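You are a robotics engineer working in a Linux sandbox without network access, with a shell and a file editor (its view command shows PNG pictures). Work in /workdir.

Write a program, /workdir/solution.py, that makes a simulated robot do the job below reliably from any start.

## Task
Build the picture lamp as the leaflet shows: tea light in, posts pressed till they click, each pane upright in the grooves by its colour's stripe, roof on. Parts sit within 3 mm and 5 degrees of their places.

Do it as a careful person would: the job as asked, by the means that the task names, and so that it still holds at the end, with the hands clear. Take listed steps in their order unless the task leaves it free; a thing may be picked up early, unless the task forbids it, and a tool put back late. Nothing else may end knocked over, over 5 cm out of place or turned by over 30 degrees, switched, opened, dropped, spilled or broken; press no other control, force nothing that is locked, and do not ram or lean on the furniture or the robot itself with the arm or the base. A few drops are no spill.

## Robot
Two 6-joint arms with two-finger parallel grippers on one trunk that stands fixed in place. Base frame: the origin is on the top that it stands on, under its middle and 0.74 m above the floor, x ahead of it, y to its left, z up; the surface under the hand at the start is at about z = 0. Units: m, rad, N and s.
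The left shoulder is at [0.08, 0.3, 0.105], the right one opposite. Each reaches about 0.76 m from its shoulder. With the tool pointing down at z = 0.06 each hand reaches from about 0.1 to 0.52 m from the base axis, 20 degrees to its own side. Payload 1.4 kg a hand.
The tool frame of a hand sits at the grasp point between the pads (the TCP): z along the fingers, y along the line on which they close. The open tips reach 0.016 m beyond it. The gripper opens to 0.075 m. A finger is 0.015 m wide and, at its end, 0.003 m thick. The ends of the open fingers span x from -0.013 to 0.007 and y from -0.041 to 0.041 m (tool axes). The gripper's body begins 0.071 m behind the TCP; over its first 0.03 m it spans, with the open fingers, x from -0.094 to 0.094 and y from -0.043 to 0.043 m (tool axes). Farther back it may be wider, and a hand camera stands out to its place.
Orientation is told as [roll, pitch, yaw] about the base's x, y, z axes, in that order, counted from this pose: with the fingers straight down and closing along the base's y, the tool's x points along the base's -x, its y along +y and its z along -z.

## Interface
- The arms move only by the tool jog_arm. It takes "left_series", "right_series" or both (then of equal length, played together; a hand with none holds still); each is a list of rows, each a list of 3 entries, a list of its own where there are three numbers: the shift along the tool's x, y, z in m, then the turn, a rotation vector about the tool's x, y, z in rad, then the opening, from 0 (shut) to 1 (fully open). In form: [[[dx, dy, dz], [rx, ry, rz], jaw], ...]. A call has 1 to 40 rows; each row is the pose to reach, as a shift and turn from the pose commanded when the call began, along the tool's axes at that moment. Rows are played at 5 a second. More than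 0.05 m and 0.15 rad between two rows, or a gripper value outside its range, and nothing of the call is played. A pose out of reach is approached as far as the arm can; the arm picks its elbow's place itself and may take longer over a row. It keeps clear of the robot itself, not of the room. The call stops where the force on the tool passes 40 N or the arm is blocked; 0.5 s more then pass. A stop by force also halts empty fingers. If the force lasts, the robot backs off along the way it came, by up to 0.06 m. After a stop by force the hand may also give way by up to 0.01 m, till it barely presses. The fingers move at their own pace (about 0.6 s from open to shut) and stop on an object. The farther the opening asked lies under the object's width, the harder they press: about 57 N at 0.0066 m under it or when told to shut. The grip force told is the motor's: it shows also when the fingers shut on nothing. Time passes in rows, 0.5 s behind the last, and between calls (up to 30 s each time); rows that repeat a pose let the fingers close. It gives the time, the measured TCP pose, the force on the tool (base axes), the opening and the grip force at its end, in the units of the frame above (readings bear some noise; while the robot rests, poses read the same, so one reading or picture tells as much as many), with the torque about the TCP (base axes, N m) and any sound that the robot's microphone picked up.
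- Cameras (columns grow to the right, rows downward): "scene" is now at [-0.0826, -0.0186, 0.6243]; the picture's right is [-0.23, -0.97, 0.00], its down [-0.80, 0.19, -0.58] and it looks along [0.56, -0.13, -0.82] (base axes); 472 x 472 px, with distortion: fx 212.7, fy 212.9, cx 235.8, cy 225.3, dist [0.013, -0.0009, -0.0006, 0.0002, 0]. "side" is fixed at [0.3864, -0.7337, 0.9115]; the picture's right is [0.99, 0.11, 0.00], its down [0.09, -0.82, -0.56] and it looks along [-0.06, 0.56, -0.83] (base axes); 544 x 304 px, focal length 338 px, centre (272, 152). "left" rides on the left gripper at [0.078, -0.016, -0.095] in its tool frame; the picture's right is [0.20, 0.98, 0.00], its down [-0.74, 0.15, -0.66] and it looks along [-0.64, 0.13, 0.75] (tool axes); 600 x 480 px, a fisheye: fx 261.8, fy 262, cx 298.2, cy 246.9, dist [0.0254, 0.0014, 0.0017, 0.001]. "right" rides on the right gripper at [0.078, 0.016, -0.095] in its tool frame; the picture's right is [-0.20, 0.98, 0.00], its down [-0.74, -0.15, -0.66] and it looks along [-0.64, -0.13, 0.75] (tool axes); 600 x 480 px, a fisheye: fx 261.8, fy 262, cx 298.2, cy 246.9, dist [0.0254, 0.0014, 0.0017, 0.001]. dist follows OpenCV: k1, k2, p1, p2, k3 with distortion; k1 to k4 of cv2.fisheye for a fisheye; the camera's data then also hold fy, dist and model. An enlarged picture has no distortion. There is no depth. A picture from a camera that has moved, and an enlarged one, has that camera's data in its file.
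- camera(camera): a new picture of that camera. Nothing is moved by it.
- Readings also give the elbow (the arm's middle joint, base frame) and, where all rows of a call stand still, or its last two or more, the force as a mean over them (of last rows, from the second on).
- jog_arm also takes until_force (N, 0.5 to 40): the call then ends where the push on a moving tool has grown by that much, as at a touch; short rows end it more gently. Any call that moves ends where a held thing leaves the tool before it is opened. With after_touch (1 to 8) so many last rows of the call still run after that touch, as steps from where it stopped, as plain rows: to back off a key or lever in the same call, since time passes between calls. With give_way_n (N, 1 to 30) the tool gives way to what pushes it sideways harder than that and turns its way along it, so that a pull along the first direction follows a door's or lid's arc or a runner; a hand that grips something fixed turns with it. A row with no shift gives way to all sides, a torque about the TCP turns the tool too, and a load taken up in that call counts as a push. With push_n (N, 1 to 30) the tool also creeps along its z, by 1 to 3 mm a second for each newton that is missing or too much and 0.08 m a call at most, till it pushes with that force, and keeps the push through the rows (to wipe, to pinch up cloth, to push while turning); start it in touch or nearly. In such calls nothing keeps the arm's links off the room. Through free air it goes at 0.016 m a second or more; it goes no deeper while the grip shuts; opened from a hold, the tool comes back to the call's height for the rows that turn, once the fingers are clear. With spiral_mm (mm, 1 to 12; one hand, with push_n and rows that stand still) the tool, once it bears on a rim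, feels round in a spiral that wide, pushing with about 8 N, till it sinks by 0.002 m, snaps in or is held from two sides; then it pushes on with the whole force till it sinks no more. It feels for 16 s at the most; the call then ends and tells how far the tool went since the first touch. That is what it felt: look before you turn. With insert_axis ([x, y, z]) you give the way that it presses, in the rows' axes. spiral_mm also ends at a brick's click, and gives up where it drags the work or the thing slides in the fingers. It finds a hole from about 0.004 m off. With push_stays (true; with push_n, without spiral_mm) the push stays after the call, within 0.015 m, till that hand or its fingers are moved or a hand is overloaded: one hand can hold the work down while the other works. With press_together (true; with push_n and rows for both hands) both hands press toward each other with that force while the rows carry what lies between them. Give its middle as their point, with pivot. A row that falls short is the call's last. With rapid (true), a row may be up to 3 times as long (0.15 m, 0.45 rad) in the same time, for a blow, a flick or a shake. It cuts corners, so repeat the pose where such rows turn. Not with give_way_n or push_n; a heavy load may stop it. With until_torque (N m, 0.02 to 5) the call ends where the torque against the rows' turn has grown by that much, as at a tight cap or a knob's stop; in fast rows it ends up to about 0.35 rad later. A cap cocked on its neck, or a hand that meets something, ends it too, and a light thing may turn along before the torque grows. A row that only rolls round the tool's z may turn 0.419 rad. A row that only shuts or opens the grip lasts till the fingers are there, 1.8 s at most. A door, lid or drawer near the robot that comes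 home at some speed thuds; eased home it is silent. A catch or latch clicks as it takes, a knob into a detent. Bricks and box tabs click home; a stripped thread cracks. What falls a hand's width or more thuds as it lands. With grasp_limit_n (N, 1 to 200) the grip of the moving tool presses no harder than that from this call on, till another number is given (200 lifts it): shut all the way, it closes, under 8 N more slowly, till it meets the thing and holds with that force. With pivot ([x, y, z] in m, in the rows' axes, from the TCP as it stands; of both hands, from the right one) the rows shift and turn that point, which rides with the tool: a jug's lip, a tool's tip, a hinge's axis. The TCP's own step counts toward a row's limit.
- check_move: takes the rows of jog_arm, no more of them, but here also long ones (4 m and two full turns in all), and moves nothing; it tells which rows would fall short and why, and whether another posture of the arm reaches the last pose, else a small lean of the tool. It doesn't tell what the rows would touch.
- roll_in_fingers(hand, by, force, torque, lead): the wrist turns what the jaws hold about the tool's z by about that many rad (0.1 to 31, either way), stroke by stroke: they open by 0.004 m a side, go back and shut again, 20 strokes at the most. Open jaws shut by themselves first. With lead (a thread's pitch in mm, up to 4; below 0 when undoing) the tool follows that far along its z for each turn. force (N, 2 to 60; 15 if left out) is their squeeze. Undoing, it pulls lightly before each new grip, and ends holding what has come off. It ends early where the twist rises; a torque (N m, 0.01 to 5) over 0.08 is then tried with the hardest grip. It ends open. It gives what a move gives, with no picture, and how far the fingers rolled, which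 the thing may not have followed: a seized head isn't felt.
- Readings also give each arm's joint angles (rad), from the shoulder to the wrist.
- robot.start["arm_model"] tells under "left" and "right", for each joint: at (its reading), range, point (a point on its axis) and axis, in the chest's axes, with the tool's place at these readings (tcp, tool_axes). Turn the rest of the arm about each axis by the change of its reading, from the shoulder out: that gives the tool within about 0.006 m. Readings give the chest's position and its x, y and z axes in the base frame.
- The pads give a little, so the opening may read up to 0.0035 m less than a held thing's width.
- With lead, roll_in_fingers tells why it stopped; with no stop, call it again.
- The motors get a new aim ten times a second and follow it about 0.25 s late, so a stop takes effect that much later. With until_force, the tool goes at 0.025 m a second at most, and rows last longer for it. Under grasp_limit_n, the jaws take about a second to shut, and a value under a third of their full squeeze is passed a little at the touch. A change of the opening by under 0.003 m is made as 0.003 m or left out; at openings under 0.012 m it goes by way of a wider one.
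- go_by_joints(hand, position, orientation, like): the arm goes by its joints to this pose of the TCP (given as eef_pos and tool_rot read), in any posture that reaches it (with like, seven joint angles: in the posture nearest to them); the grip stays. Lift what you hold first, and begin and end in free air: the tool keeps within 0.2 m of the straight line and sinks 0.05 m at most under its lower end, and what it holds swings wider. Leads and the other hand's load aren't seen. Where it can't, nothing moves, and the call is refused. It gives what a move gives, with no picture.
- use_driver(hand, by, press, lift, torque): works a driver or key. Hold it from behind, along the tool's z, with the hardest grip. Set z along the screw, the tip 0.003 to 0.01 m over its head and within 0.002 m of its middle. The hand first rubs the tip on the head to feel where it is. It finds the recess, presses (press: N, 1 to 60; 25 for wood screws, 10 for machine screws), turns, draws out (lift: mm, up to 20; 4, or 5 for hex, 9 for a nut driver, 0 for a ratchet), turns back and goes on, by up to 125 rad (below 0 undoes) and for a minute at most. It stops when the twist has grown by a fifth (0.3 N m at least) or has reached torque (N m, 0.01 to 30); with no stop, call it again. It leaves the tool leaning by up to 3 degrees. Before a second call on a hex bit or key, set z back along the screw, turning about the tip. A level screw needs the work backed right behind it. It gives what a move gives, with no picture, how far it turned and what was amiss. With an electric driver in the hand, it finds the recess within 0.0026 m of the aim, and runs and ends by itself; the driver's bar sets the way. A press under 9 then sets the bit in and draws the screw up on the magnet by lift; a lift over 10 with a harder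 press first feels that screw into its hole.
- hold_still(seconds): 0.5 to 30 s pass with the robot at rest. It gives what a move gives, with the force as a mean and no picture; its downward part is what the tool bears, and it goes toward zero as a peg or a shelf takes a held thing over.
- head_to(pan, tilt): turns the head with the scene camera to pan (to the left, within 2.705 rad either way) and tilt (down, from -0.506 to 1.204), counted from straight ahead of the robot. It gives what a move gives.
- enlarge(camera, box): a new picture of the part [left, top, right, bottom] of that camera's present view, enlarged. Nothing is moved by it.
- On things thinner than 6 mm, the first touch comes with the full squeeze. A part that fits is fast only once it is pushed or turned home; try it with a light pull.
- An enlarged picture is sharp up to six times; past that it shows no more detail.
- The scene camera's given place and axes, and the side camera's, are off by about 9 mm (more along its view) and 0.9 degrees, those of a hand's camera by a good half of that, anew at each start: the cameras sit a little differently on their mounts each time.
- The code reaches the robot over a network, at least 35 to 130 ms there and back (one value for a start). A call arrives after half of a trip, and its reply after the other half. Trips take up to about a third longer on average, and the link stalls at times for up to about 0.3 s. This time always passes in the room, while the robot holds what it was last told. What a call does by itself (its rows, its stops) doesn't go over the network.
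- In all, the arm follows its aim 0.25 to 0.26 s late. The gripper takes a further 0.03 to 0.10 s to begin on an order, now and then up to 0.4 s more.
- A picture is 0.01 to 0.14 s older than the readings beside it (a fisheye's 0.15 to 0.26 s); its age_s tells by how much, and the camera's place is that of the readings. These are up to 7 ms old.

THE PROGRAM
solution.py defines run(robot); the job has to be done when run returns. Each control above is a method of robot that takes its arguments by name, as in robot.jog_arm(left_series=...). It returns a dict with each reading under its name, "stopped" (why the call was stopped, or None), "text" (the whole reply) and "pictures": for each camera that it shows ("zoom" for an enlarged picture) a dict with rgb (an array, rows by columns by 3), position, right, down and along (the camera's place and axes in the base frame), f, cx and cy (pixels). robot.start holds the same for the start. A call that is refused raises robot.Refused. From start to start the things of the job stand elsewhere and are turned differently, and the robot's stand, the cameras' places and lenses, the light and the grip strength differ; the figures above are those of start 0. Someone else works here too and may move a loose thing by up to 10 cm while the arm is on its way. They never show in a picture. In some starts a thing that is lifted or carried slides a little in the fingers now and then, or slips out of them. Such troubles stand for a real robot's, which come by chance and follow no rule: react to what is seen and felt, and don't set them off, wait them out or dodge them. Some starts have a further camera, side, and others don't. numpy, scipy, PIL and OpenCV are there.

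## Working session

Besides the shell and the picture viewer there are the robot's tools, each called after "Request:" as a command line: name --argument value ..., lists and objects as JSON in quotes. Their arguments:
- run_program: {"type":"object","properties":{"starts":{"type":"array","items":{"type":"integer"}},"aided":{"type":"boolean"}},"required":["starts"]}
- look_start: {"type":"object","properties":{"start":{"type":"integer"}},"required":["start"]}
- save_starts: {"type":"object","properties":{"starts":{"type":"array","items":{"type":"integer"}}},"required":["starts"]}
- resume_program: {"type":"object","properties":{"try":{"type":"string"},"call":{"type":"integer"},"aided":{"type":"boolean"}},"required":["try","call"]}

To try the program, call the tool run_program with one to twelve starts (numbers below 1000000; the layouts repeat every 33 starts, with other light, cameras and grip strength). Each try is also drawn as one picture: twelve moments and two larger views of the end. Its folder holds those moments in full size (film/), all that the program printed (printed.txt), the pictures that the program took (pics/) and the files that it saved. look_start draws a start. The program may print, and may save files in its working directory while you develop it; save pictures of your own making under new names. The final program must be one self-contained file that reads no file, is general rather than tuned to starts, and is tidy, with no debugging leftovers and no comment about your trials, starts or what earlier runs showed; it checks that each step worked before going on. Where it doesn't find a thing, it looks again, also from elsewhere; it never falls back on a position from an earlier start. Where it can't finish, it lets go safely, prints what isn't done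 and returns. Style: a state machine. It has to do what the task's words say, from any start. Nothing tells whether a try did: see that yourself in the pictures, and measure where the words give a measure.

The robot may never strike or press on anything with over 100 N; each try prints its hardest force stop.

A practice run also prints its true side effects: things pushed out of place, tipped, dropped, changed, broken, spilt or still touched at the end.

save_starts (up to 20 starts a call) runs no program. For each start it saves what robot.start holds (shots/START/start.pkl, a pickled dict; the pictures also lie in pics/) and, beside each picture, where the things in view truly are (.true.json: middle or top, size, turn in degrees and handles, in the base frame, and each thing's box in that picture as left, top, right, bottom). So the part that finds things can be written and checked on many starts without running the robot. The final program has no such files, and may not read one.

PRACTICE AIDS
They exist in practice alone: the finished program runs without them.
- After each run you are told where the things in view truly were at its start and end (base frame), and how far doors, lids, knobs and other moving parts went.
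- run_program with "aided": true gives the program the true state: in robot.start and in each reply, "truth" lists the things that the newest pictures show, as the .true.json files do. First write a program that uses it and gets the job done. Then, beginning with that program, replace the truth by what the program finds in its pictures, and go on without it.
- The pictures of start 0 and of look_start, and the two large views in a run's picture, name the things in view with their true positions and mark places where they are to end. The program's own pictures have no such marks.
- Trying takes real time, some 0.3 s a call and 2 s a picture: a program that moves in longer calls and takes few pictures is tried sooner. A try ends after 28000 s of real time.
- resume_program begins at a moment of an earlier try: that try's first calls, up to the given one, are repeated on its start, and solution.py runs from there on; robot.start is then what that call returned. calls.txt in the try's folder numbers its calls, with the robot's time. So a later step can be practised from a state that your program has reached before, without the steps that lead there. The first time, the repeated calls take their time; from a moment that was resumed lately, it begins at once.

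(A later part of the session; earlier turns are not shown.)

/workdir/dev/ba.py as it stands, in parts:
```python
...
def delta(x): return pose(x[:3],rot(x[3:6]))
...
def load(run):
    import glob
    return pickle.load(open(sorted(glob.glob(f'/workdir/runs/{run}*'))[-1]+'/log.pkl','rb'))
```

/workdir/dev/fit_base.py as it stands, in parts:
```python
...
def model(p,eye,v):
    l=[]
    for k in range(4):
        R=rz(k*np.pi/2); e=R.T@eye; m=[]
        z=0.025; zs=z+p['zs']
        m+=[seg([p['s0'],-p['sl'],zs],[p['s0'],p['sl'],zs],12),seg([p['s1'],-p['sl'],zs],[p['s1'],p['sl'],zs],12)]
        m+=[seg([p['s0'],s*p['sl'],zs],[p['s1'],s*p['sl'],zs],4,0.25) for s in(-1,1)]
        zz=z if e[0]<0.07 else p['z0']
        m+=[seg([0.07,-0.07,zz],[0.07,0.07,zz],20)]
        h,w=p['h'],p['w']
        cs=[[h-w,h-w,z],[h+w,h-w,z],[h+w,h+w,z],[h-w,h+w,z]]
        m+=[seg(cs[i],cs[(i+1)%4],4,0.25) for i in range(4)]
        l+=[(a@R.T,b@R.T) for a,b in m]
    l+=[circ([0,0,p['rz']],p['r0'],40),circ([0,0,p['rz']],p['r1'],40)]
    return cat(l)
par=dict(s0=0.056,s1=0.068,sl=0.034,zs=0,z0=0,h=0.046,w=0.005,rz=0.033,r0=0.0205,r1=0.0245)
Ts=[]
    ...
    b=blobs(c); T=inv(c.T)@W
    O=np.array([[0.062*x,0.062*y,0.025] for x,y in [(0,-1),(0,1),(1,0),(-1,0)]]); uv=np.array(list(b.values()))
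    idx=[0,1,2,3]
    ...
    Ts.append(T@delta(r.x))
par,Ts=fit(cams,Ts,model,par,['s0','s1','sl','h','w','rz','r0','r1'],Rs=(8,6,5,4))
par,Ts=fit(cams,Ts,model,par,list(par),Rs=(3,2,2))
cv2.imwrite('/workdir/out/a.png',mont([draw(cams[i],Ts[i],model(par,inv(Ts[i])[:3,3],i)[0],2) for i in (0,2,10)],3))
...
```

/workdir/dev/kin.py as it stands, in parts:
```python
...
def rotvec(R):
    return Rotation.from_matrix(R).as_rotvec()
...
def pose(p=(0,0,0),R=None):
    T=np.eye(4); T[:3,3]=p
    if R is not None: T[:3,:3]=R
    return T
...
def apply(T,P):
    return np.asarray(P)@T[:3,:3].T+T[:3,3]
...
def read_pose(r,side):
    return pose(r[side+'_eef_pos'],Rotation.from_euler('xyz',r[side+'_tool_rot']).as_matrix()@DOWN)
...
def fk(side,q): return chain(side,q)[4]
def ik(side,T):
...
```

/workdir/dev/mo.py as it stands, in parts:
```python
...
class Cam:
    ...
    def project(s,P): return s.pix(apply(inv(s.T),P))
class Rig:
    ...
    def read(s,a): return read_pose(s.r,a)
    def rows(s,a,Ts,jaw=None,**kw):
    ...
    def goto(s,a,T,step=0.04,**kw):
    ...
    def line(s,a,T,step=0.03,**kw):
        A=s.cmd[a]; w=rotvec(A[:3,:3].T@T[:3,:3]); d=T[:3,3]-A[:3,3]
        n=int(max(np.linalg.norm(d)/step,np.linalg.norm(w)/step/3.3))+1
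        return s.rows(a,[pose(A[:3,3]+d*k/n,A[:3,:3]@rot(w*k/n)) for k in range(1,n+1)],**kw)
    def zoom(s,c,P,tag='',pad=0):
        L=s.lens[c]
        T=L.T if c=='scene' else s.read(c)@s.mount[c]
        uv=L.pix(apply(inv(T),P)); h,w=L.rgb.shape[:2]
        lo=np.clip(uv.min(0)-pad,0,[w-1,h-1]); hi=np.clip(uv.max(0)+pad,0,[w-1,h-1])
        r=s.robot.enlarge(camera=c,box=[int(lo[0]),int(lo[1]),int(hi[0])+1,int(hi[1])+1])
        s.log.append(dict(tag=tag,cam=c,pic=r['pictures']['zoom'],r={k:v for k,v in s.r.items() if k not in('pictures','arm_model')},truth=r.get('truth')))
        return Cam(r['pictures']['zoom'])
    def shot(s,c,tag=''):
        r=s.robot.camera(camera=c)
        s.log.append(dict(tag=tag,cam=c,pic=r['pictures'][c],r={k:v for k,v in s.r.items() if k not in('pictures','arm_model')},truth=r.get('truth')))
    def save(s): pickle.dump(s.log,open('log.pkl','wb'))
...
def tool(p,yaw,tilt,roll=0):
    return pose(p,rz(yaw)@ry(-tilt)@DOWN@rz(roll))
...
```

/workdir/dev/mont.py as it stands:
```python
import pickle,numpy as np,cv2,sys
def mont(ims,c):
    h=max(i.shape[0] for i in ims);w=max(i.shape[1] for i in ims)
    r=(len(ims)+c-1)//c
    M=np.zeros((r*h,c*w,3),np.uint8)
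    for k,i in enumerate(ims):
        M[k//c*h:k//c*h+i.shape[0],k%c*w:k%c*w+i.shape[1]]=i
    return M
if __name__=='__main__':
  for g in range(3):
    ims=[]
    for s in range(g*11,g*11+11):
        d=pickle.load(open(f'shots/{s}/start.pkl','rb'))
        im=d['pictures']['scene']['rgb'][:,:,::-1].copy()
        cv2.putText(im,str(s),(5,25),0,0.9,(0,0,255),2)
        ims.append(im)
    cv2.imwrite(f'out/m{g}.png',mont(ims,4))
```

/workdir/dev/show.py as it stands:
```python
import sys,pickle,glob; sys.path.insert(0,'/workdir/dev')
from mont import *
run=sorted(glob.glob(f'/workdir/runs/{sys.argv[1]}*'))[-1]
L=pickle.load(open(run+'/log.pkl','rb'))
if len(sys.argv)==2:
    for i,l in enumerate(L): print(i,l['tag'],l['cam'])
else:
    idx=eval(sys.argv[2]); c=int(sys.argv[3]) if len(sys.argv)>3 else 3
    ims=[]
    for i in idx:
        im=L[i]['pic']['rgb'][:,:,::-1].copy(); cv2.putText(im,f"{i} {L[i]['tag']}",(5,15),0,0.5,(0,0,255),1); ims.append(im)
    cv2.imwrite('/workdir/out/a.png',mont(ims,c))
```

```bash
cd /workdir; python3 dev/show.py 006 | tr '\n' ';'; python3 dev/show.py 006 "[0,3,8,10,12,14]"
```

```text
0 fingers 0.0749 left;1 fingers 0.0451 left;2 fingers 0.023 left;3 fingers 0.0 left;4 fingers 0.0749 right;5 fingers 0.0451 right;6 fingers 0.023 right;7 fingers 0.0 right;8 post top left;9 post top left;10 post top left;11 post top left;12 panes right;13 panes right;14 panes right;15 panes right;16 hand right;17 hand right;18 hand right;19 hand right;
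```

View /workdir/out/a.png

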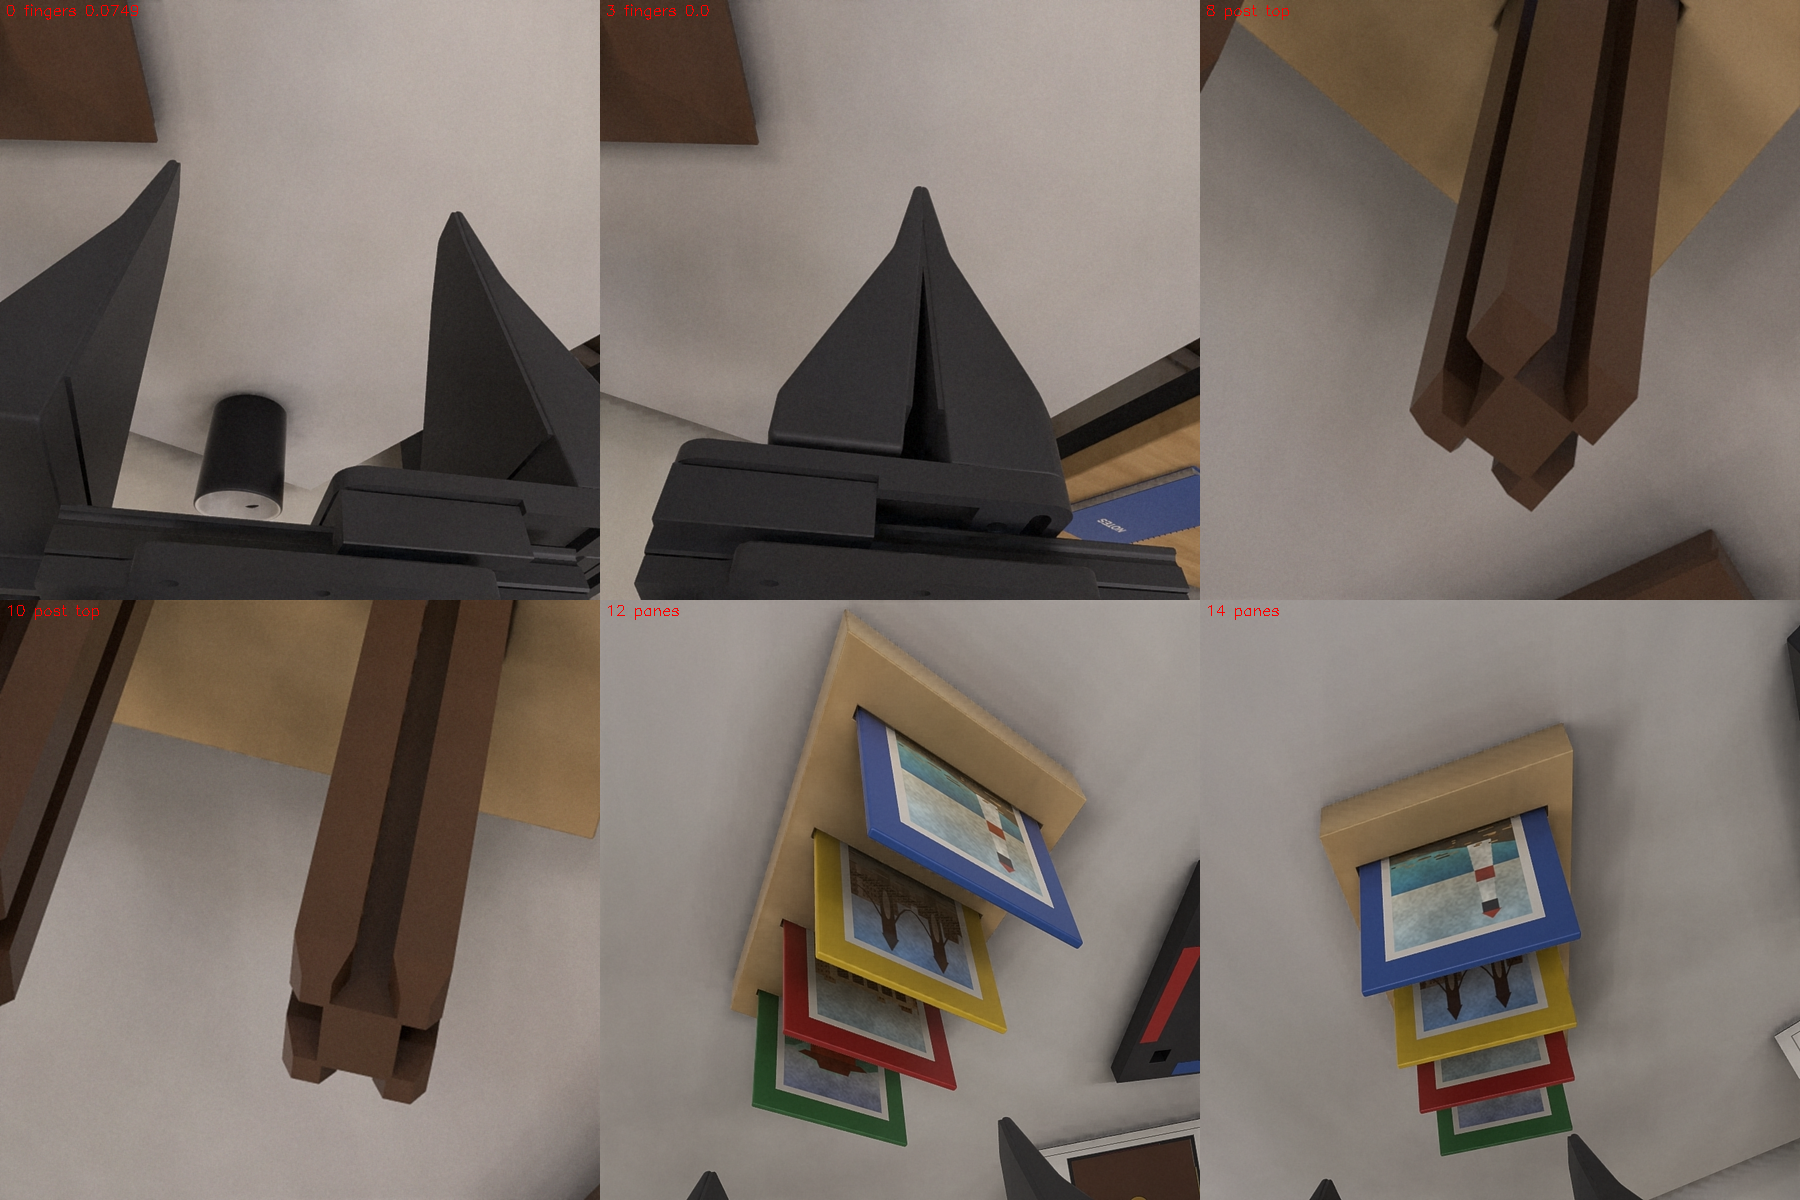

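```bash
cd /workdir/dev; cat > t.py <<'E'
from ba import *
L=load('006')
ims=[]
for l in L[16:20]:
    c=Cam(l['pic']); T=read_pose(l['r'],'left'); im=c.rgb[:,:,::-1]
    im=np.ascontiguousarray(np.clip((im/255.)**0.55*255,0,255).astype(np.uint8))
    def ln(a,b,col):
        p=c.project(apply(T,[a,b])); cv2.line(im,tuple(p[0].astype(int)),tuple(p[1].astype(int)),col,1)
    ln([0,0,0],[0.05,0,0],(0,0,255)); ln([0,0,0],[0,0.05,0],(0,255,0)); ln([0,0,0],[0,0,-0.1],(255,0,0))
    ln([-0.044,0,0],[-0.044,0,-0.166],(255,255,0))
    ln([0.078,-0.016,-0.095],[0,0,0],(0,255,255))
    ims.append(im[::-1,::-1]); print(inv(T)@c.T[:,3])
cv2.imwrite('/workdir/out/a.png',mont(ims,2))
E
python3 t.py
```

```text
[ 0.0589 -0.2918 -0.0102  1.    ]
[ 0.2907  0.057  -0.0089  1.    ]
[ 0.2515 -0.157  -0.007   1.    ]
[-0.1648 -0.2456 -0.0079  1.    ]
```

View /workdir/out/a.png

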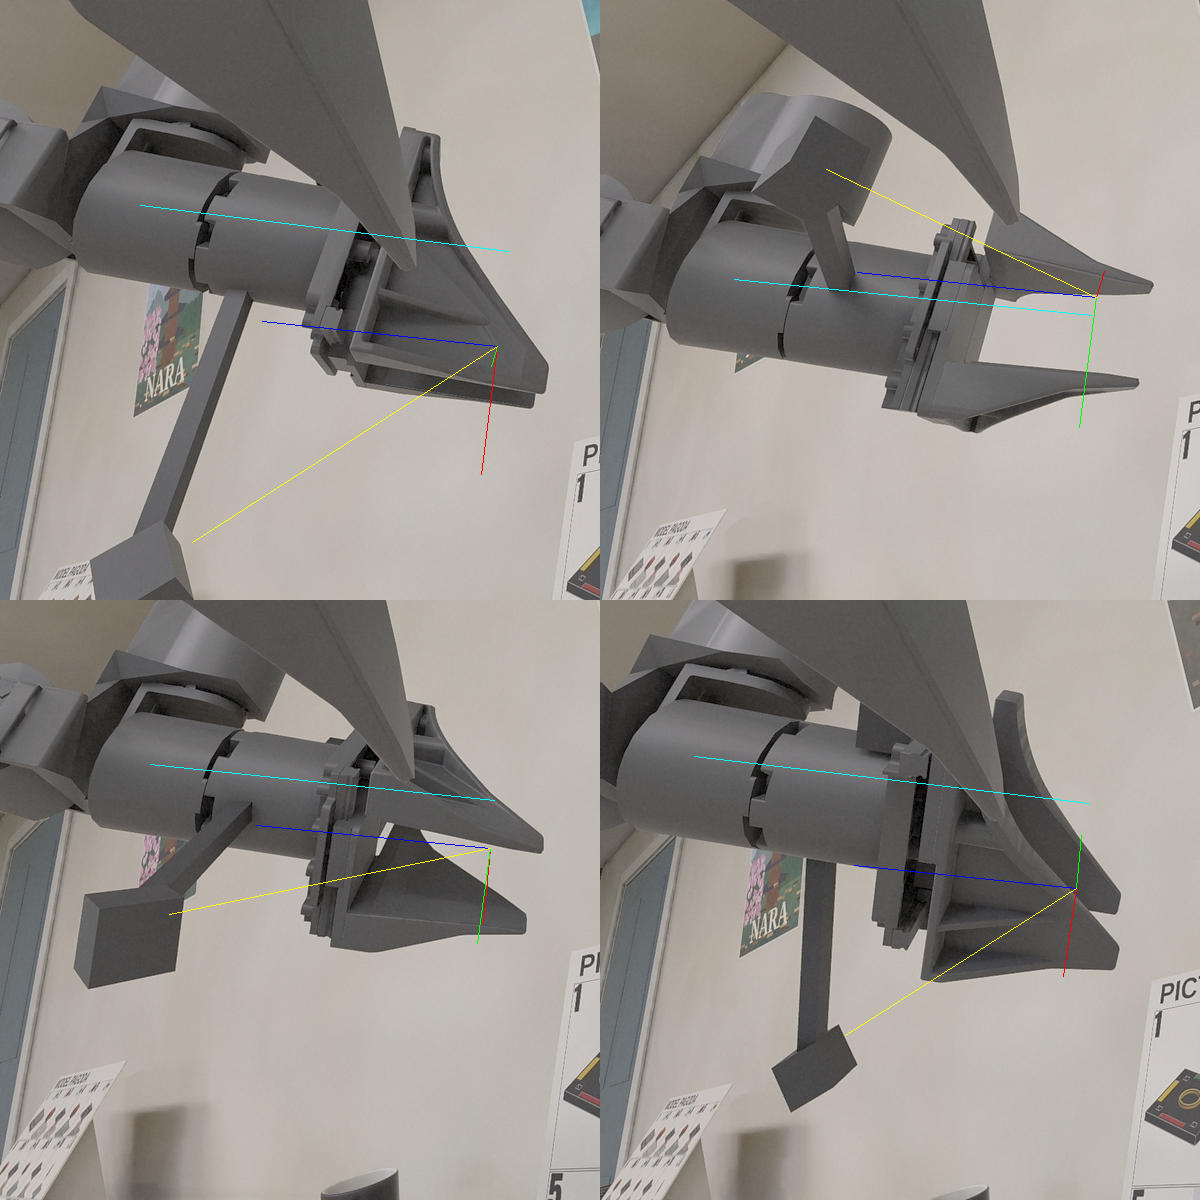

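```bash
cd /workdir/dev; python3 - <<'E'
s=open('fit_base.py').read()
s=s.replace("z=0.025; zs","z=0.02; zs").replace("0.062*y,0.025]","0.062*y,0.02]").replace("h=0.046,w=0.005,rz=0.033,r0=0.0205,r1=0.0245","h=0.048,w=0.0054,rz=0.025,r0=0.0198,r1=0.0243").replace("s1=0.068,sl=0.034","s1=0.067,sl=0.033")
s=s.replace("['s0','s1','sl','h','w','rz','r0','r1'],Rs=(8,6,5,4)","[],Rs=(5,3)").replace("Rs=(3,2,2)","Rs=(2,2)")
open('fit_base.py','w').write(s)
E
OMP_NUM_THREADS=1 python3 fit_base.py | grep med; cat > t.py <<'E'
from ba import *
L=[l for l in load('005') if 'base' in l['tag']]
W,Ts=pickle.load(open('/workdir/out/base005.pkl','rb'))
for a in ('right','left'):
    D=[(ik(a,read_pose(l['r'],a)),inv(read_pose(l['r'],a))@Cam(l['pic']).T,T) for l,T in zip(L,Ts) if l['cam']==a]
    def res(x,pr=True):
        o=[]
        for q,M,T in D:
            E=inv(fk(a,q+x[:6])@delta(x[6:12])@M)@W@pose([x[12],x[13],0],rz(x[14]))@inv(T)
            o+=[E[:3,3]*1000,np.degrees(rotvec(E[:3,:3]))*4]
        if pr: o.append(x/np.array([.04]*6+[.004]*3+[.008]*3+[.0005,.0005,.006])*0.3)
        return np.concatenate(o)
    r=least_squares(res,np.zeros(15),x_scale=1e-3)
    print(a,np.degrees(r.x[:6]).round(2),r.x[6:9]*1000,np.degrees(r.x[9:12])); print((res(r.x,False).reshape(-1,6)/[1,1,1,4,4,4]).round(2))
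E
python3 t.py
```

```text
med res 0.53 3928 {}
med res 0.103 4190 {'s0': np.float64(56.03), 's1': np.float64(67.16), 'sl': np.float64(33.12), 'zs': np.float64(0.63), 'z0': np.float64(2.26), 'h': np.float64(48.06), 'w': np.float64(5.42), 'rz': np.float64(26.25), 'r0': np.float64(19.81), 'r1': np.float64(24.06)}
right [-0.44  0.59 -0.3   1.58  0.28 -3.06] [-10.6068  -0.8937   0.0654] [-0.2439 -0.5103 -0.1135]
[[-0.26 -1.09 -0.1  -0.14  0.15 -0.03]
 [ 1.35  2.57  0.26  0.5  -0.28 -0.21]
 [-0.78  0.15 -0.71 -0.11 -0.2   0.15]
 [-0.36 -0.44 -0.21 -0.1  -0.1   0.28]
 [ 0.47 -0.21 -0.01 -0.32  0.05  0.14]
 [ 0.88  0.2  -0.33 -0.11  0.06  0.07]
 [ 0.29 -1.94  0.38 -0.37 -0.2   0.01]
 [-0.89  2.51  0.45  0.73  0.18 -0.25]
 [-0.7  -1.7   0.31 -0.08  0.37 -0.15]]
left [ 0.23  0.29  0.39  1.1  -1.37  0.95] [-2.6874 -1.5745 -0.9575] [-0.47    0.2405  0.0538]
[[-0.2  -0.41 -0.37 -0.11 -0.01 -0.03]
 [-0.35 -0.15  0.24  0.04  0.1  -0.02]
 [-0.17  0.53 -0.06 -0.02 -0.01 -0.  ]
 [ 0.71  0.05  0.19  0.1  -0.08  0.06]]
```

```bash
cd /workdir
cat > solution.py <<'E'
import sys; sys.path.insert(0,'/workdir/dev')
from mo import *
def run(robot):
    g=Rig(robot); rng=np.random.default_rng(1)
    def zoomall(tag):
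        for b in ([40,40,256,256],[216,40,432,256],[40,180,256,396],[216,180,432,396]):
            r=robot.enlarge(camera='scene',box=b); g.log.append(dict(tag=tag,cam='scene',pic=r['pictures']['zoom']))
    for a in ('left','right'):
        q=ik(a,g.cmd[a]); q[1:]=[-0.1,1.5,1.2,0,0]; g.goto(a,fk(a,q))
        for jaw in (0,0.5,1):
            g.rows(a,[g.cmd[a]]*4,jaw); 
            g.zoom(a,apply(g.read(a),np.array([[x,y,z] for x in(-0.01,0.01) for y in(-0.048,0.048) for z in(-0.025,0.02)])),'fingers %s'%g.r[a+'_opening'])
        g.shot(a,'wide')
        q[1:]=[-0.6,1.6,0.6,0,0]; g.goto(a,fk(a,q))
    robot.head_to(pan=0,tilt=0.95); g.shot('scene','wide'); zoomall('tile')
    a='left'; data=[]
    q0=np.array([-0.5,0.3,1.3,0.9,0.1,0.2]); g.goto(a,fk(a,q0))
    for i in range(24):
        q=ik(a,g.cmd[a]); d=rng.normal(size=6)*(0.004 if i%3 else 0.03)
        g.rows(a,[fk(a,q+d)])
        data.append((q+d,ik(a,g.read(a)),g.r[a+'_force']))
    pickle.dump(data,open('fr.pkl','wb'))
    g.save()
E
```

```text
(no output)
```

Request:
run_program --starts '[2,5,16,18,26,14]'

```text
start 2: the program ran to its end; ended at 43 s after 49 calls; force stops 0; side effects: none; picture: runs/007_start2/film.png
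truly, at the start (base frame, m): picture lamp base middle [0.394, 0.323, 0.013], turned 164.0 degrees; electric tea light middle [0.142, 0.273, 0.018], turned 175.0 degrees; red picture pane middle [0.326, 0.082, 0.054], turned -96.0 degrees; blue picture pane middle [0.245, 0.091, 0.054], turned -96.0 degrees; green picture pane middle [0.371, 0.077, 0.054], turned -96.0 degrees; yellow picture pane middle [0.287, 0.086, 0.054], turned -96.0 degrees; picture lamp roof middle [0.461, 0.645, 0.028], turned -67.0 degrees; corner post middle [0.319, 0.682, 0.06], turned -131.0 degrees; corner post middle [0.289, 0.648, 0.06], turned -131.0 degrees; corner post middle [0.26, 0.614, 0.06], turned -131.0 degrees; corner post middle [0.23, 0.58, 0.06], turned -131.0 degrees; snake plant middle [0.598, -0.282, 0.25], turned -74.0 degrees; picture lamp leaflet middle [0.645, 0.313, 0.133], turned -94.0 degrees; pane holder middle [0.307, 0.084, 0.012], turned -96.0 degrees; post holder middle [0.275, 0.631, 0.015], turned -131.0 degrees
truly, at the end (base frame, m): picture lamp base middle [0.394, 0.323, 0.013], turned 164.0 degrees; electric tea light middle [0.142, 0.273, 0.018], turned 175.0 degrees; red picture pane middle [0.326, 0.082, 0.054], turned -96.0 degrees; blue picture pane middle [0.245, 0.091, 0.054], turned -96.0 degrees; green picture pane middle [0.371, 0.077, 0.054], turned -96.0 degrees; yellow picture pane middle [0.287, 0.086, 0.054], turned -96.0 degrees; picture lamp roof middle [0.461, 0.645, 0.028], turned -67.0 degrees; corner post middle [0.319, 0.682, 0.06], turned -131.0 degrees; corner post middle [0.289, 0.648, 0.06], turned -131.0 degrees; corner post middle [0.26, 0.614, 0.06], turned -131.0 degrees; corner post middle [0.23, 0.58, 0.06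], turned -131.0 degrees; pane holder middle [0.307, 0.084, 0.012], turned -96.0 degrees; picture lamp leaflet middle [0.645, 0.313, 0.133], turned -94.0 degrees; snake plant middle [0.598, -0.282, 0.25], turned -74.0 degrees

start 5: the program ran to its end; ended at 43 s after 49 calls; force stops 0; side effects: none; picture: runs/007_start5/film.png
truly, at the start (base frame, m): picture lamp base middle [0.251, 0.16, 0.013], turned 22.0 degrees; electric tea light middle [0.065, 0.122, 0.018], turned -166.0 degrees; red picture pane middle [0.22, -0.17, 0.054], turned -124.0 degrees; blue picture pane middle [0.153, -0.125, 0.054], turned -124.0 degrees; green picture pane middle [0.257, -0.195, 0.054], turned -124.0 degrees; yellow picture pane middle [0.187, -0.148, 0.054], turned -124.0 degrees; picture lamp roof middle [0.496, 0.136, 0.028], turned -139.0 degrees; corner post middle [0.498, 0.345, 0.06], turned -136.0 degrees; corner post middle [0.465, 0.314, 0.06], turned -136.0 degrees; corner post middle [0.433, 0.283, 0.06], turned -136.0 degrees; corner post middle [0.4, 0.252, 0.06], turned -136.0 degrees; snake plant middle [0.026, -0.611, 0.25], turned -121.0 degrees; pane holder middle [0.204, -0.159, 0.012], turned -124.0 degrees; post holder middle [0.449, 0.299, 0.015], turned -136.0 degrees; picture lamp leaflet middle [0.513, -0.175, 0.133], turned -142.0 degrees
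truly, at the end (base frame, m): picture lamp base middle [0.251, 0.16, 0.013], turned 22.0 degrees; electric tea light middle [0.065, 0.122, 0.018], turned -166.0 degrees; red picture pane middle [0.22, -0.17, 0.054], turned -124.0 degrees; blue picture pane middle [0.153, -0.125, 0.054], turned -124.0 degrees; green picture pane middle [0.257, -0.195, 0.054], turned -124.0 degrees; yellow picture pane middle [0.187, -0.148, 0.054], turned -124.0 degrees; picture lamp roof middle [0.496, 0.136, 0.028], turned -139.0 degrees; corner post middle [0.498, 0.345, 0.06], turned -136.0 degrees; corner post middle [0.465, 0.314, 0.06], turned -136.0 degrees; corner post middle [0.433, 0.283, 0.06], turned -136.0 degrees; corner post middle [0.4, 0.252, 0.06], turned -136.0 degrees; picture lamp leaflet middle [0.513, -0.175, 0.133], turned -142.0 degrees; post holder middle [0.449, 0.299, 0.015], turned -136.0 degrees; pane holder middle [0.204, -0.159, 0.012], turned -124.0 degrees

start 16: the program ran to its end; ended at 41 s after 49 calls; force stops 0; side effects: none; picture: runs/007_start16/film.png
truly, at the start (base frame, m): picture lamp base middle [0.252, -0.229, 0.013], turned -160.0 degrees; electric tea light middle [0.324, -0.403, 0.018], turned -40.0 degrees; red picture pane middle [0.344, -0.552, 0.054], turned -102.0 degrees; blue picture pane middle [0.264, -0.536, 0.054], turned -102.0 degrees; green picture pane middle [0.388, -0.562, 0.054], turned -102.0 degrees; yellow picture pane middle [0.305, -0.544, 0.054], turned -102.0 degrees; picture lamp roof middle [0.505, -0.001, 0.028], turned -79.0 degrees; corner post middle [0.276, 0.11, 0.06], turned -108.0 degrees; corner post middle [0.261, 0.068, 0.06], turned -108.0 degrees;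 corner post middle [0.247, 0.025, 0.06], turned -108.0 degrees; corner post middle [0.233, -0.018, 0.06], turned -108.0 degrees; picture lamp leaflet middle [0.644, -0.309, 0.133], turned -85.0 degrees; pane holder middle [0.325, -0.548, 0.012], turned -102.0 degrees; post holder middle [0.254, 0.046, 0.015], turned -108.0 degrees; mug middle [0.714, 0.378, 0.048], turned 53.0 degrees
truly, at the end (base frame, m): picture lamp base middle [0.252, -0.229, 0.013], turned -160.0 degrees; electric tea light middle [0.324, -0.403, 0.018], turned -40.0 degrees; red picture pane middle [0.344, -0.552, 0.054], turned -102.0 degrees; blue picture pane middle [0.264, -0.536, 0.054], turned -102.0 degrees; green picture pane middle [0.388, -0.562, 0.054], turned -102.0 degrees; yellow picture pane middle [0.305, -0.544, 0.054], turned -102.0 degrees; picture lamp roof middle [0.505, -0.001, 0.028], turned -79.0 degrees; corner post middle [0.276, 0.11, 0.06], turned -108.0 degrees; corner post middle [0.261, 0.068, 0.06], turned -108.0 degrees; corner post middle [0.247, 0.025, 0.06], turned -108.0 degrees; corner post middle [0.233, -0.018, 0.06], turned -108.0 degrees; post holder middle [0.254, 0.046, 0.015], turned -108.0 degrees; mug middle [0.714, 0.378, 0.048], turned 53.0 degrees; picture lamp leaflet middle [0.644, -0.309, 0.133], turned -85.0 degrees

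start 18: the program ran to its end; ended at 41 s after 49 calls; force stops 0; side effects: none; picture: runs/007_start18/film.png
truly, at the start (base frame, m): picture lamp base middle [0.22, -0.166, 0.013], turned 70.0 degrees; electric tea light middle [0.296, -0.326, 0.018], turned 23.0 degrees; red picture pane middle [0.472, -0.385, 0.054], turned -51.0 degrees; blue picture pane middle [0.409, -0.437, 0.054], turned -51.0 degrees; green picture pane middle [0.506, -0.357, 0.054], turned -51.0 degrees; yellow picture pane middle [0.441, -0.41, 0.054], turned -51.0 degrees; picture lamp roof middle [0.361, 0.049, 0.028], turned 24.0 degrees; corner post middle [0.162, 0.125, 0.06], turned -84.0 degrees; corner post middle [0.167, 0.08, 0.06], turned -84.0 degrees; corner post middle [0.171, 0.035, 0.06], turned -84.0 degrees; corner post middle [0.175, -0.01, 0.06], turned -84.0 degrees; mug middle [0.683, 0.468, 0.048], turned 54.0 degrees; pane holder middle [0.456, -0.398, 0.012], turned -51.0 degrees; post holder middle [0.169, 0.057, 0.015], turned -84.0 degrees
truly, at the end (base frame, m): picture lamp base middle [0.22, -0.166, 0.013], turned 70.0 degrees; electric tea light middle [0.296, -0.326, 0.018], turned 23.0 degrees; red picture pane middle [0.472, -0.385, 0.054], turned -51.0 degrees; blue picture pane middle [0.409, -0.437, 0.054], turned -51.0 degrees; green picture pane middle [0.506, -0.357, 0.054], turned -51.0 degrees; yellow picture pane middle [0.441, -0.41, 0.054], turned -51.0 degrees; picture lamp roof middle [0.361, 0.049, 0.028], turned 24.0 degrees; corner post middle [0.162, 0.125, 0.06], turned -84.0 degrees; corner post middle [0.167, 0.08, 0.06], turned -84.0 degrees; corner post middle [0.171, 0.035, 0.06], turned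 -84.0 degrees; corner post middle [0.175, -0.01, 0.06], turned -84.0 degrees; picture lamp leaflet middle [0.667, -0.155, 0.133], turned -91.0 degrees; post holder middle [0.169, 0.057, 0.015], turned -84.0 degrees

start 26: the program ran to its end; ended at 44 s after 49 calls; force stops 0; side effects: none; picture: runs/007_start26/film.png
truly, at the start (base frame, m): picture lamp base middle [0.197, 0.075, 0.013], turned 97.0 degrees; electric tea light middle [0.136, -0.048, 0.018], turned -45.0 degrees; red picture pane middle [0.382, -0.155, 0.054], turned -63.0 degrees; blue picture pane middle [0.309, -0.192, 0.054], turned -63.0 degrees; green picture pane middle [0.422, -0.135, 0.054], turned -63.0 degrees; yellow picture pane middle [0.347, -0.173, 0.054], turned -63.0 degrees; picture lamp roof middle [0.489, 0.113, 0.028], turned -19.0 degrees; corner post middle [0.346, 0.3, 0.06], turned -96.0 degrees; corner post middle [0.341, 0.255, 0.06], turned -96.0 degrees; corner post middle [0.336, 0.211, 0.06], turned -96.0 degrees; corner post middle [0.331, 0.166, 0.06], turned -96.0 degrees; post holder middle [0.339, 0.233, 0.015], turned -96.0 degrees; pane holder middle [0.364, -0.164, 0.012], turned -63.0 degrees; picture lamp leaflet middle [0.703, 0.087, 0.133], turned -89.0 degrees; snake plant middle [0.705, -0.578, 0.25], turned -71.0 degrees
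truly, at the end (base frame, m): picture lamp base middle [0.197, 0.075, 0.013], turned 97.0 degrees; electric tea light middle [0.136, -0.048, 0.018], turned -45.0 degrees; red picture pane middle [0.382, -0.155, 0.054], turned -63.0 degrees; blue picture pane middle [0.309, -0.192, 0.054], turned -63.0 degrees; green picture pane middle [0.422, -0.135, 0.054], turned -63.0 degrees; yellow picture pane middle [0.347, -0.173, 0.054], turned -63.0 degrees; picture lamp roof middle [0.489, 0.113, 0.028], turned -19.0 degrees; corner post middle [0.346, 0.3, 0.06], turned -96.0 degrees; corner post middle [0.341, 0.255, 0.06], turned -96.0 degrees; corner post middle [0.336, 0.211, 0.06], turned -96.0 degrees; corner post middle [0.331, 0.166, 0.06], turned -96.0 degrees; picture lamp leaflet middle [0.703, 0.087, 0.133], turned -89.0 degrees; post holder middle [0.339, 0.233, 0.015], turned -96.0 degrees; pane holder middle [0.364, -0.164, 0.012], turned -63.0 degrees

start 14: the program ran to its end; ended at 40 s after 49 calls; force stops 0; side effects: none; picture: runs/007_start14/film.png
truly, at the start (base frame, m): picture lamp base middle [0.383, -0.001, 0.013], turned 126.0 degrees; electric tea light middle [0.257, 0.15, 0.018], turned -98.0 degrees; red picture pane middle [0.204, -0.14, 0.054], turned -157.0 degrees; blue picture pane middle [0.172, -0.065, 0.054], turned -157.0 degrees; green picture pane middle [0.221, -0.181, 0.054], turned -157.0 degrees; yellow picture pane middle [0.188, -0.103, 0.054], turned -157.0 degrees; picture lamp roof middle [0.556, 0.185, 0.028], turned -69.0 degrees; corner post middle [0.496, 0.319, 0.06], turned -167.0 degrees; corner post middle [0.453, 0.309, 0.06], turned -167.0 degrees; corner post middle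 [0.409, 0.298, 0.06], turned -167.0 degrees; corner post middle [0.365, 0.288, 0.06], turned -167.0 degrees; post holder middle [0.431, 0.303, 0.015], turned -167.0 degrees; snake plant middle [0.102, -0.557, 0.25], turned -119.0 degrees; pane holder middle [0.196, -0.122, 0.012], turned -157.0 degrees; picture lamp leaflet middle [0.506, -0.179, 0.133], turned -139.0 degrees
truly, at the end (base frame, m): picture lamp base middle [0.383, -0.001, 0.013], turned 126.0 degrees; electric tea light middle [0.257, 0.15, 0.018], turned -98.0 degrees; red picture pane middle [0.204, -0.14, 0.054], turned -157.0 degrees; blue picture pane middle [0.172, -0.065, 0.054], turned -157.0 degrees; green picture pane middle [0.221, -0.181, 0.054], turned -157.0 degrees; yellow picture pane middle [0.188, -0.103, 0.054], turned -157.0 degrees; picture lamp roof middle [0.556, 0.185, 0.028], turned -69.0 degrees; corner post middle [0.496, 0.319, 0.06], turned -167.0 degrees; corner post middle [0.453, 0.309, 0.06], turned -167.0 degrees; corner post middle [0.409, 0.298, 0.06], turned -167.0 degrees; corner post middle [0.365, 0.288, 0.06], turned -167.0 degrees; picture lamp leaflet middle [0.506, -0.179, 0.133], turned -139.0 degrees; post holder middle [0.431, 0.303, 0.015], turned -167.0 degrees; pane holder middle [0.196, -0.122, 0.012], turned -157.0 degrees; snake plant middle [0.102, -0.557, 0.25], turned -119.0 degrees
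```

```bash
cd /workdir; ls -ld --time-style=full-iso runs/*/log.pkl | tail -6
```

```text
-rw-r--r-- 1 agent agent 11569914 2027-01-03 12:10:34.783775700 +0000 runs/007_start14/log.pkl
-rw-r--r-- 1 agent agent 11569884 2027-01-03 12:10:59.452390351 +0000 runs/007_start16/log.pkl
-rw-r--r-- 1 agent agent 11569952 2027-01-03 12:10:58.155776686 +0000 runs/007_start18/log.pkl
-rw-r--r-- 1 agent agent 11569930 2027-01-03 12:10:37.919775832 +0000 runs/007_start2/log.pkl
-rw-r--r-- 1 agent agent 11569895 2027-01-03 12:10:36.567775775 +0000 runs/007_start26/log.pkl
-rw-r--r-- 1 agent agent 11569971 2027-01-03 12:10:37.545655982 +0000 runs/007_start5/log.pkl
```

```bash
cd /workdir/dev; cat > t.py <<'E'
from ba import *
import glob
for f in sorted(glob.glob('/workdir/runs/007*/fr.pkl')):
    D=pickle.load(open(f,'rb')); c=np.array([d[0] for d in D]); r=np.array([d[1] for d in D])
    lag=(c-r)*1000; mv=np.diff(r,axis=0)*1000; lag=lag[1:]
    print(f[14:-7],' '.join('j%d +%.1f(%.1f) %.1f(%.1f)'%(j,lag[mv[:,j]>3,j].mean(),lag[mv[:,j]>3,j].std(),lag[mv[:,j]<-3,j].mean(),lag[mv[:,j]<-3,j].std()) for j in range(6)))
for j in (0,1,3): print(j,np.array([np.diff(c[:,j])*1000,mv[:,j],lag[:,j]]).round(1)[:,:17])
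ims=[]
for s in (2,5,18):
    L=pickle.load(open(f'/workdir/runs/007_start{s}/log.pkl','rb'))
    ims+=[L[8]['pic']['rgb'][:,:,::-1]]
for i in (9,10,11): ims+=[L[i]['pic']['rgb'][:,:,::-1]]
cv2.imwrite('/workdir/out/a.png',mont(ims,3))
E
python3 t.py
```

```text
007_start14 j0 +0.7(2.6) 1.2(1.3) j1 +3.6(4.1) 2.2(2.3) j2 +-8.8(5.9) -7.5(5.8) j3 +7.4(6.8) 0.7(0.9) j4 +4.9(4.5) -0.4(3.4) j5 +6.2(1.4) -5.8(1.2)
007_start16 j0 +1.2(1.4) -0.9(1.7) j1 +0.3(3.0) 1.2(2.9) j2 +-9.1(3.3) -2.1(6.0) j3 +4.7(3.6) 3.0(3.8) j4 +3.9(3.7) -0.4(2.7) j5 +5.4(2.6) -3.3(1.1)
007_start18 j0 +0.1(1.5) -1.5(2.4) j1 +3.3(1.3) -0.8(1.8) j2 +-2.1(5.0) -2.8(2.7) j3 +1.3(2.7) -0.0(2.2) j4 +3.0(2.3) -2.0(3.2) j5 +5.3(2.0) -3.2(1.5)
007_start2 j0 +1.6(2.1) -2.9(2.0) j1 +1.1(3.7) -6.2(1.4) j2 +-3.0(4.8) 3.4(5.4) j3 +6.1(6.2) -0.7(7.4) j4 +2.0(4.6) -3.6(3.9) j5 +1.5(1.9) -6.5(2.6)
007_start26 j0 +-0.3(1.9) -2.8(2.1) j1 +3.1(3.5) 2.4(2.3) j2 +-6.9(3.8) -4.8(7.4) j3 +5.0(5.9) 1.0(3.6) j4 +3.3(0.5) -6.5(3.6) j5 +4.3(1.6) -5.5(2.7)
007_start5 j0 +-1.0(1.9) -1.7(1.7) j1 +-1.4(3.5) -4.5(2.9) j2 +4.3(5.5) 2.6(6.4) j3 +-1.3(1.3) -0.2(1.3) j4 +8.4(3.2) -4.9(2.2) j5 +3.0(2.6) -4.5(1.7)
0 [[ -2.1  -2.9 -23.5 -10.8   8.5 -15.4  -0.3   2.4  26.4   0.2   0.9 -24.3  -0.4   3.5  26.3  -0.6  -0.5]
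 [ -2.   -2.9 -25.3  -5.6   5.9 -15.5  -0.1   0.6  29.1  -1.6   0.6 -22.1  -0.7   3.2  22.4   0.3   1.7]
 [ -0.5  -0.5   1.3  -3.9  -1.3  -1.2  -1.4   0.4  -2.3  -0.5  -0.2  -2.4  -2.1  -1.8   2.1   1.3  -0.9]]
1 [[  2.3  -0.7  -7.7  -7.6  -4.4 -49.4  -3.8   3.6 -32.2   1.1   3.   22.6  -1.8   2.7   7.7   0.1   2.7]
 [ -0.6   0.2  -0.5  -5.8  -8.  -48.8  -0.9  -1.2 -26.2   1.4  -0.6  21.6   0.9  -0.7   7.9   0.7   0.3]
 [  2.8   1.9  -5.3  -7.   -3.5  -4.1  -7.   -2.2  -8.2  -8.5  -4.9  -3.9  -6.6  -3.2  -3.4  -4.   -1.7]]
3 [[  1.2   2.4  -8.3  -1.7   8.2   3.3   0.4  -3.3  -0.6  -4.4   1.   26.9   0.8  -0.   -7.8   1.3   1.5]
 [ -5.8  -0.2   0.7   0.4  -0.7   6.9   2.6  -3.    1.3  -0.2  -1.4  17.8   2.   -1.9  -4.5  -1.5   1.3]
 [  1.    3.6  -5.3  -7.4   1.4  -2.3  -4.5  -4.8  -6.7 -10.9  -8.5   0.6  -0.6   1.3  -2.    0.9   1.1]]
```

View /workdir/out/a.png

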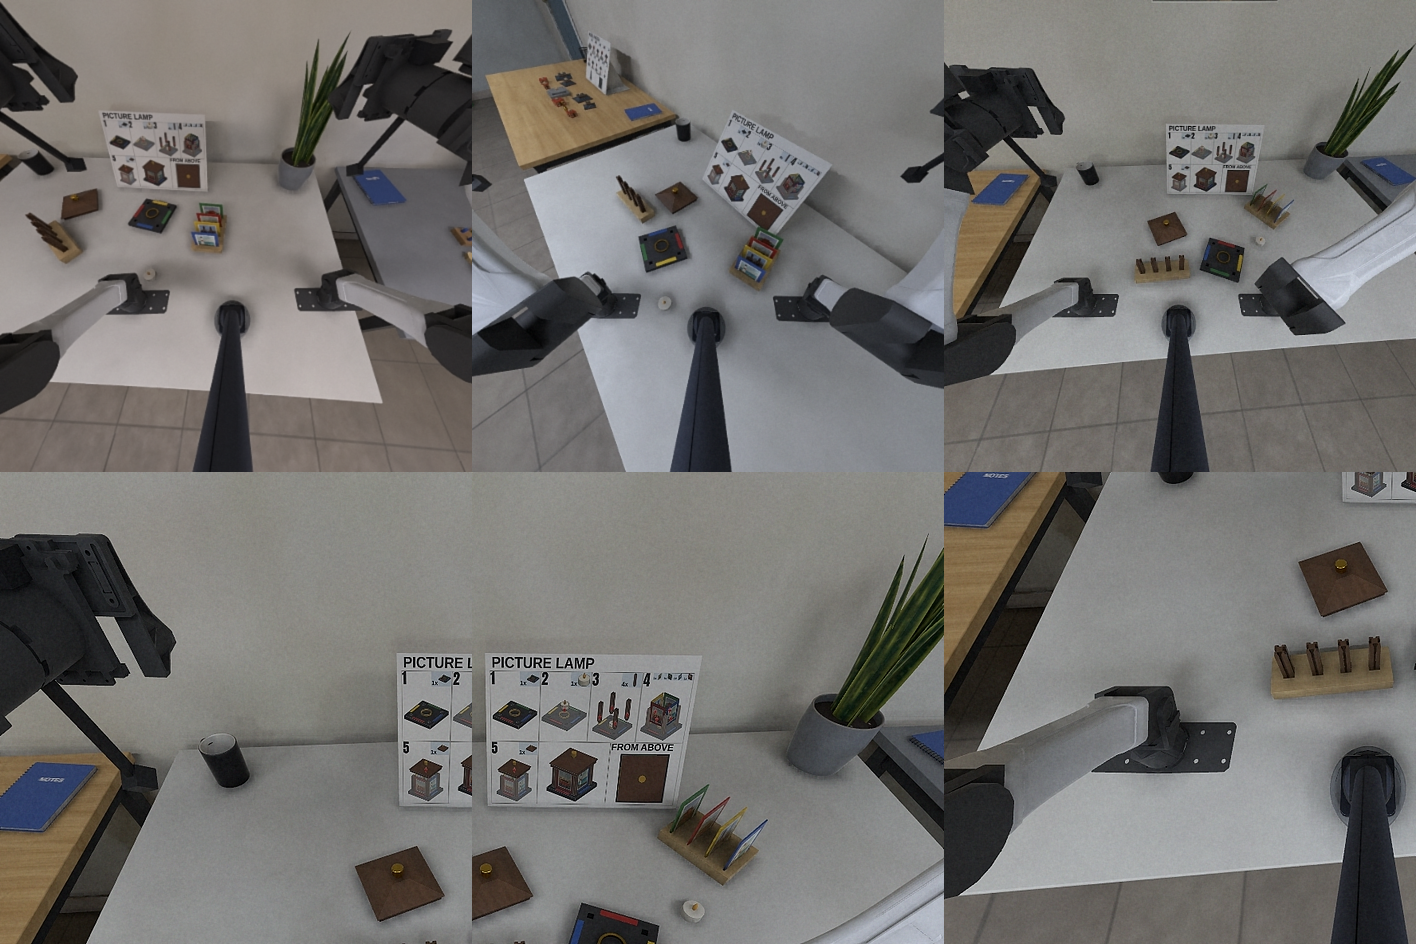

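```bash
cd /workdir; cat > solution.py <<'E'
import sys; sys.path.insert(0,'/workdir/dev')
from mo import *
def run(robot):
    g=Rig(robot); rng=np.random.default_rng(1)
    a='left'; out=open('o.txt','w')
    def rep(tag):
        R=g.read(a); C=g.cmd[a]
        print(tag,g.r['time_s'],((R[:3,3]-T0[:3,3])*1000).round(1),'lag',((C[:3,3]-R[:3,3])*1000).round(1),(1000*rotvec(C[:3,:3]@R[:3,:3].T)).round(0),g.r[a+'_force'],file=out)
    T0=tool([0.42,0.3,0.2],0,0.5)
    g.goto(a,T0); rep('go')
    for i in range(4):
        g.r=robot.hold_still(seconds=0.5); rep('hold')
    for d in ([1,0,0],[1,0,0],[-1,0,0],[-1,0,0],[0,1,0],[0,-1,0],[0,0,-1],[0,0,-10],[0,0,0]):
        T=g.cmd[a].copy(); T[:3,3]+=np.array(d)/1000
        g.rows(a,[T]); rep(str(d))
        g.r=robot.hold_still(seconds=0.5); rep('  hold')
    for i in range(5):
        g.rows(a,[g.cmd[a]]); rep('same')
    g.rows(a,[g.cmd[a]]*6); rep('same6')
    out.close()
E
```

```text
(no output)
```

Request:
run_program --starts '[8]'

```text
start 8: the program ran to its end; ended at 28 s after 29 calls; force stops 0; side effects: none; picture: runs/008_start8/film.png
truly, at the start (base frame, m): picture lamp base middle [0.462, -0.121, 0.013], turned 166.0 degrees; electric tea light middle [0.208, -0.071, 0.018], turned 149.0 degrees; red picture pane middle [0.232, -0.323, 0.054], turned -84.0 degrees; blue picture pane middle [0.151, -0.331, 0.054], turned -84.0 degrees; green picture pane middle [0.276, -0.319, 0.054], turned -84.0 degrees; yellow picture pane middle [0.193, -0.327, 0.054], turned -84.0 degrees; picture lamp roof middle [0.499, 0.156, 0.028], turned 6.0 degrees; corner post middle [0.219, 0.225, 0.06], turned -92.0 degrees; corner post middle [0.217, 0.18, 0.06], turned -92.0 degrees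; corner post middle [0.215, 0.135, 0.06], turned -92.0 degrees; corner post middle [0.214, 0.09, 0.06], turned -92.0 degrees; pane holder middle [0.212, -0.325, 0.012], turned -84.0 degrees; post holder middle [0.216, 0.157, 0.015], turned -92.0 degrees; picture lamp leaflet middle [0.688, -0.107, 0.133], turned -95.0 degrees; snake plant middle [0.629, -0.655, 0.25], turned -75.0 degrees; mug middle [0.76, 0.558, 0.048], turned 45.0 degrees
truly, at the end (base frame, m): picture lamp base middle [0.462, -0.121, 0.013], turned 166.0 degrees; electric tea light middle [0.208, -0.071, 0.018], turned 149.0 degrees; red picture pane middle [0.232, -0.323, 0.054], turned -84.0 degrees; blue picture pane middle [0.151, -0.331, 0.054], turned -84.0 degrees; green picture pane middle [0.276, -0.319, 0.054], turned -84.0 degrees; yellow picture pane middle [0.193, -0.327, 0.054], turned -84.0 degrees; picture lamp roof middle [0.499, 0.156, 0.028], turned 6.0 degrees; corner post middle [0.219, 0.225, 0.06], turned -92.0 degrees; corner post middle [0.217, 0.18, 0.06], turned -92.0 degrees; corner post middle [0.215, 0.135, 0.06], turned -92.0 degrees; corner post middle [0.214, 0.09, 0.06], turned -92.0 degrees; pane holder middle [0.212, -0.325, 0.012], turned -84.0 degrees; post holder middle [0.216, 0.157, 0.015], turned -92.0 degrees; picture lamp leaflet middle [0.688, -0.107, 0.133], turned -95.0 degrees; snake plant middle [0.629, -0.655, 0.25], turned -75.0 degrees
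```

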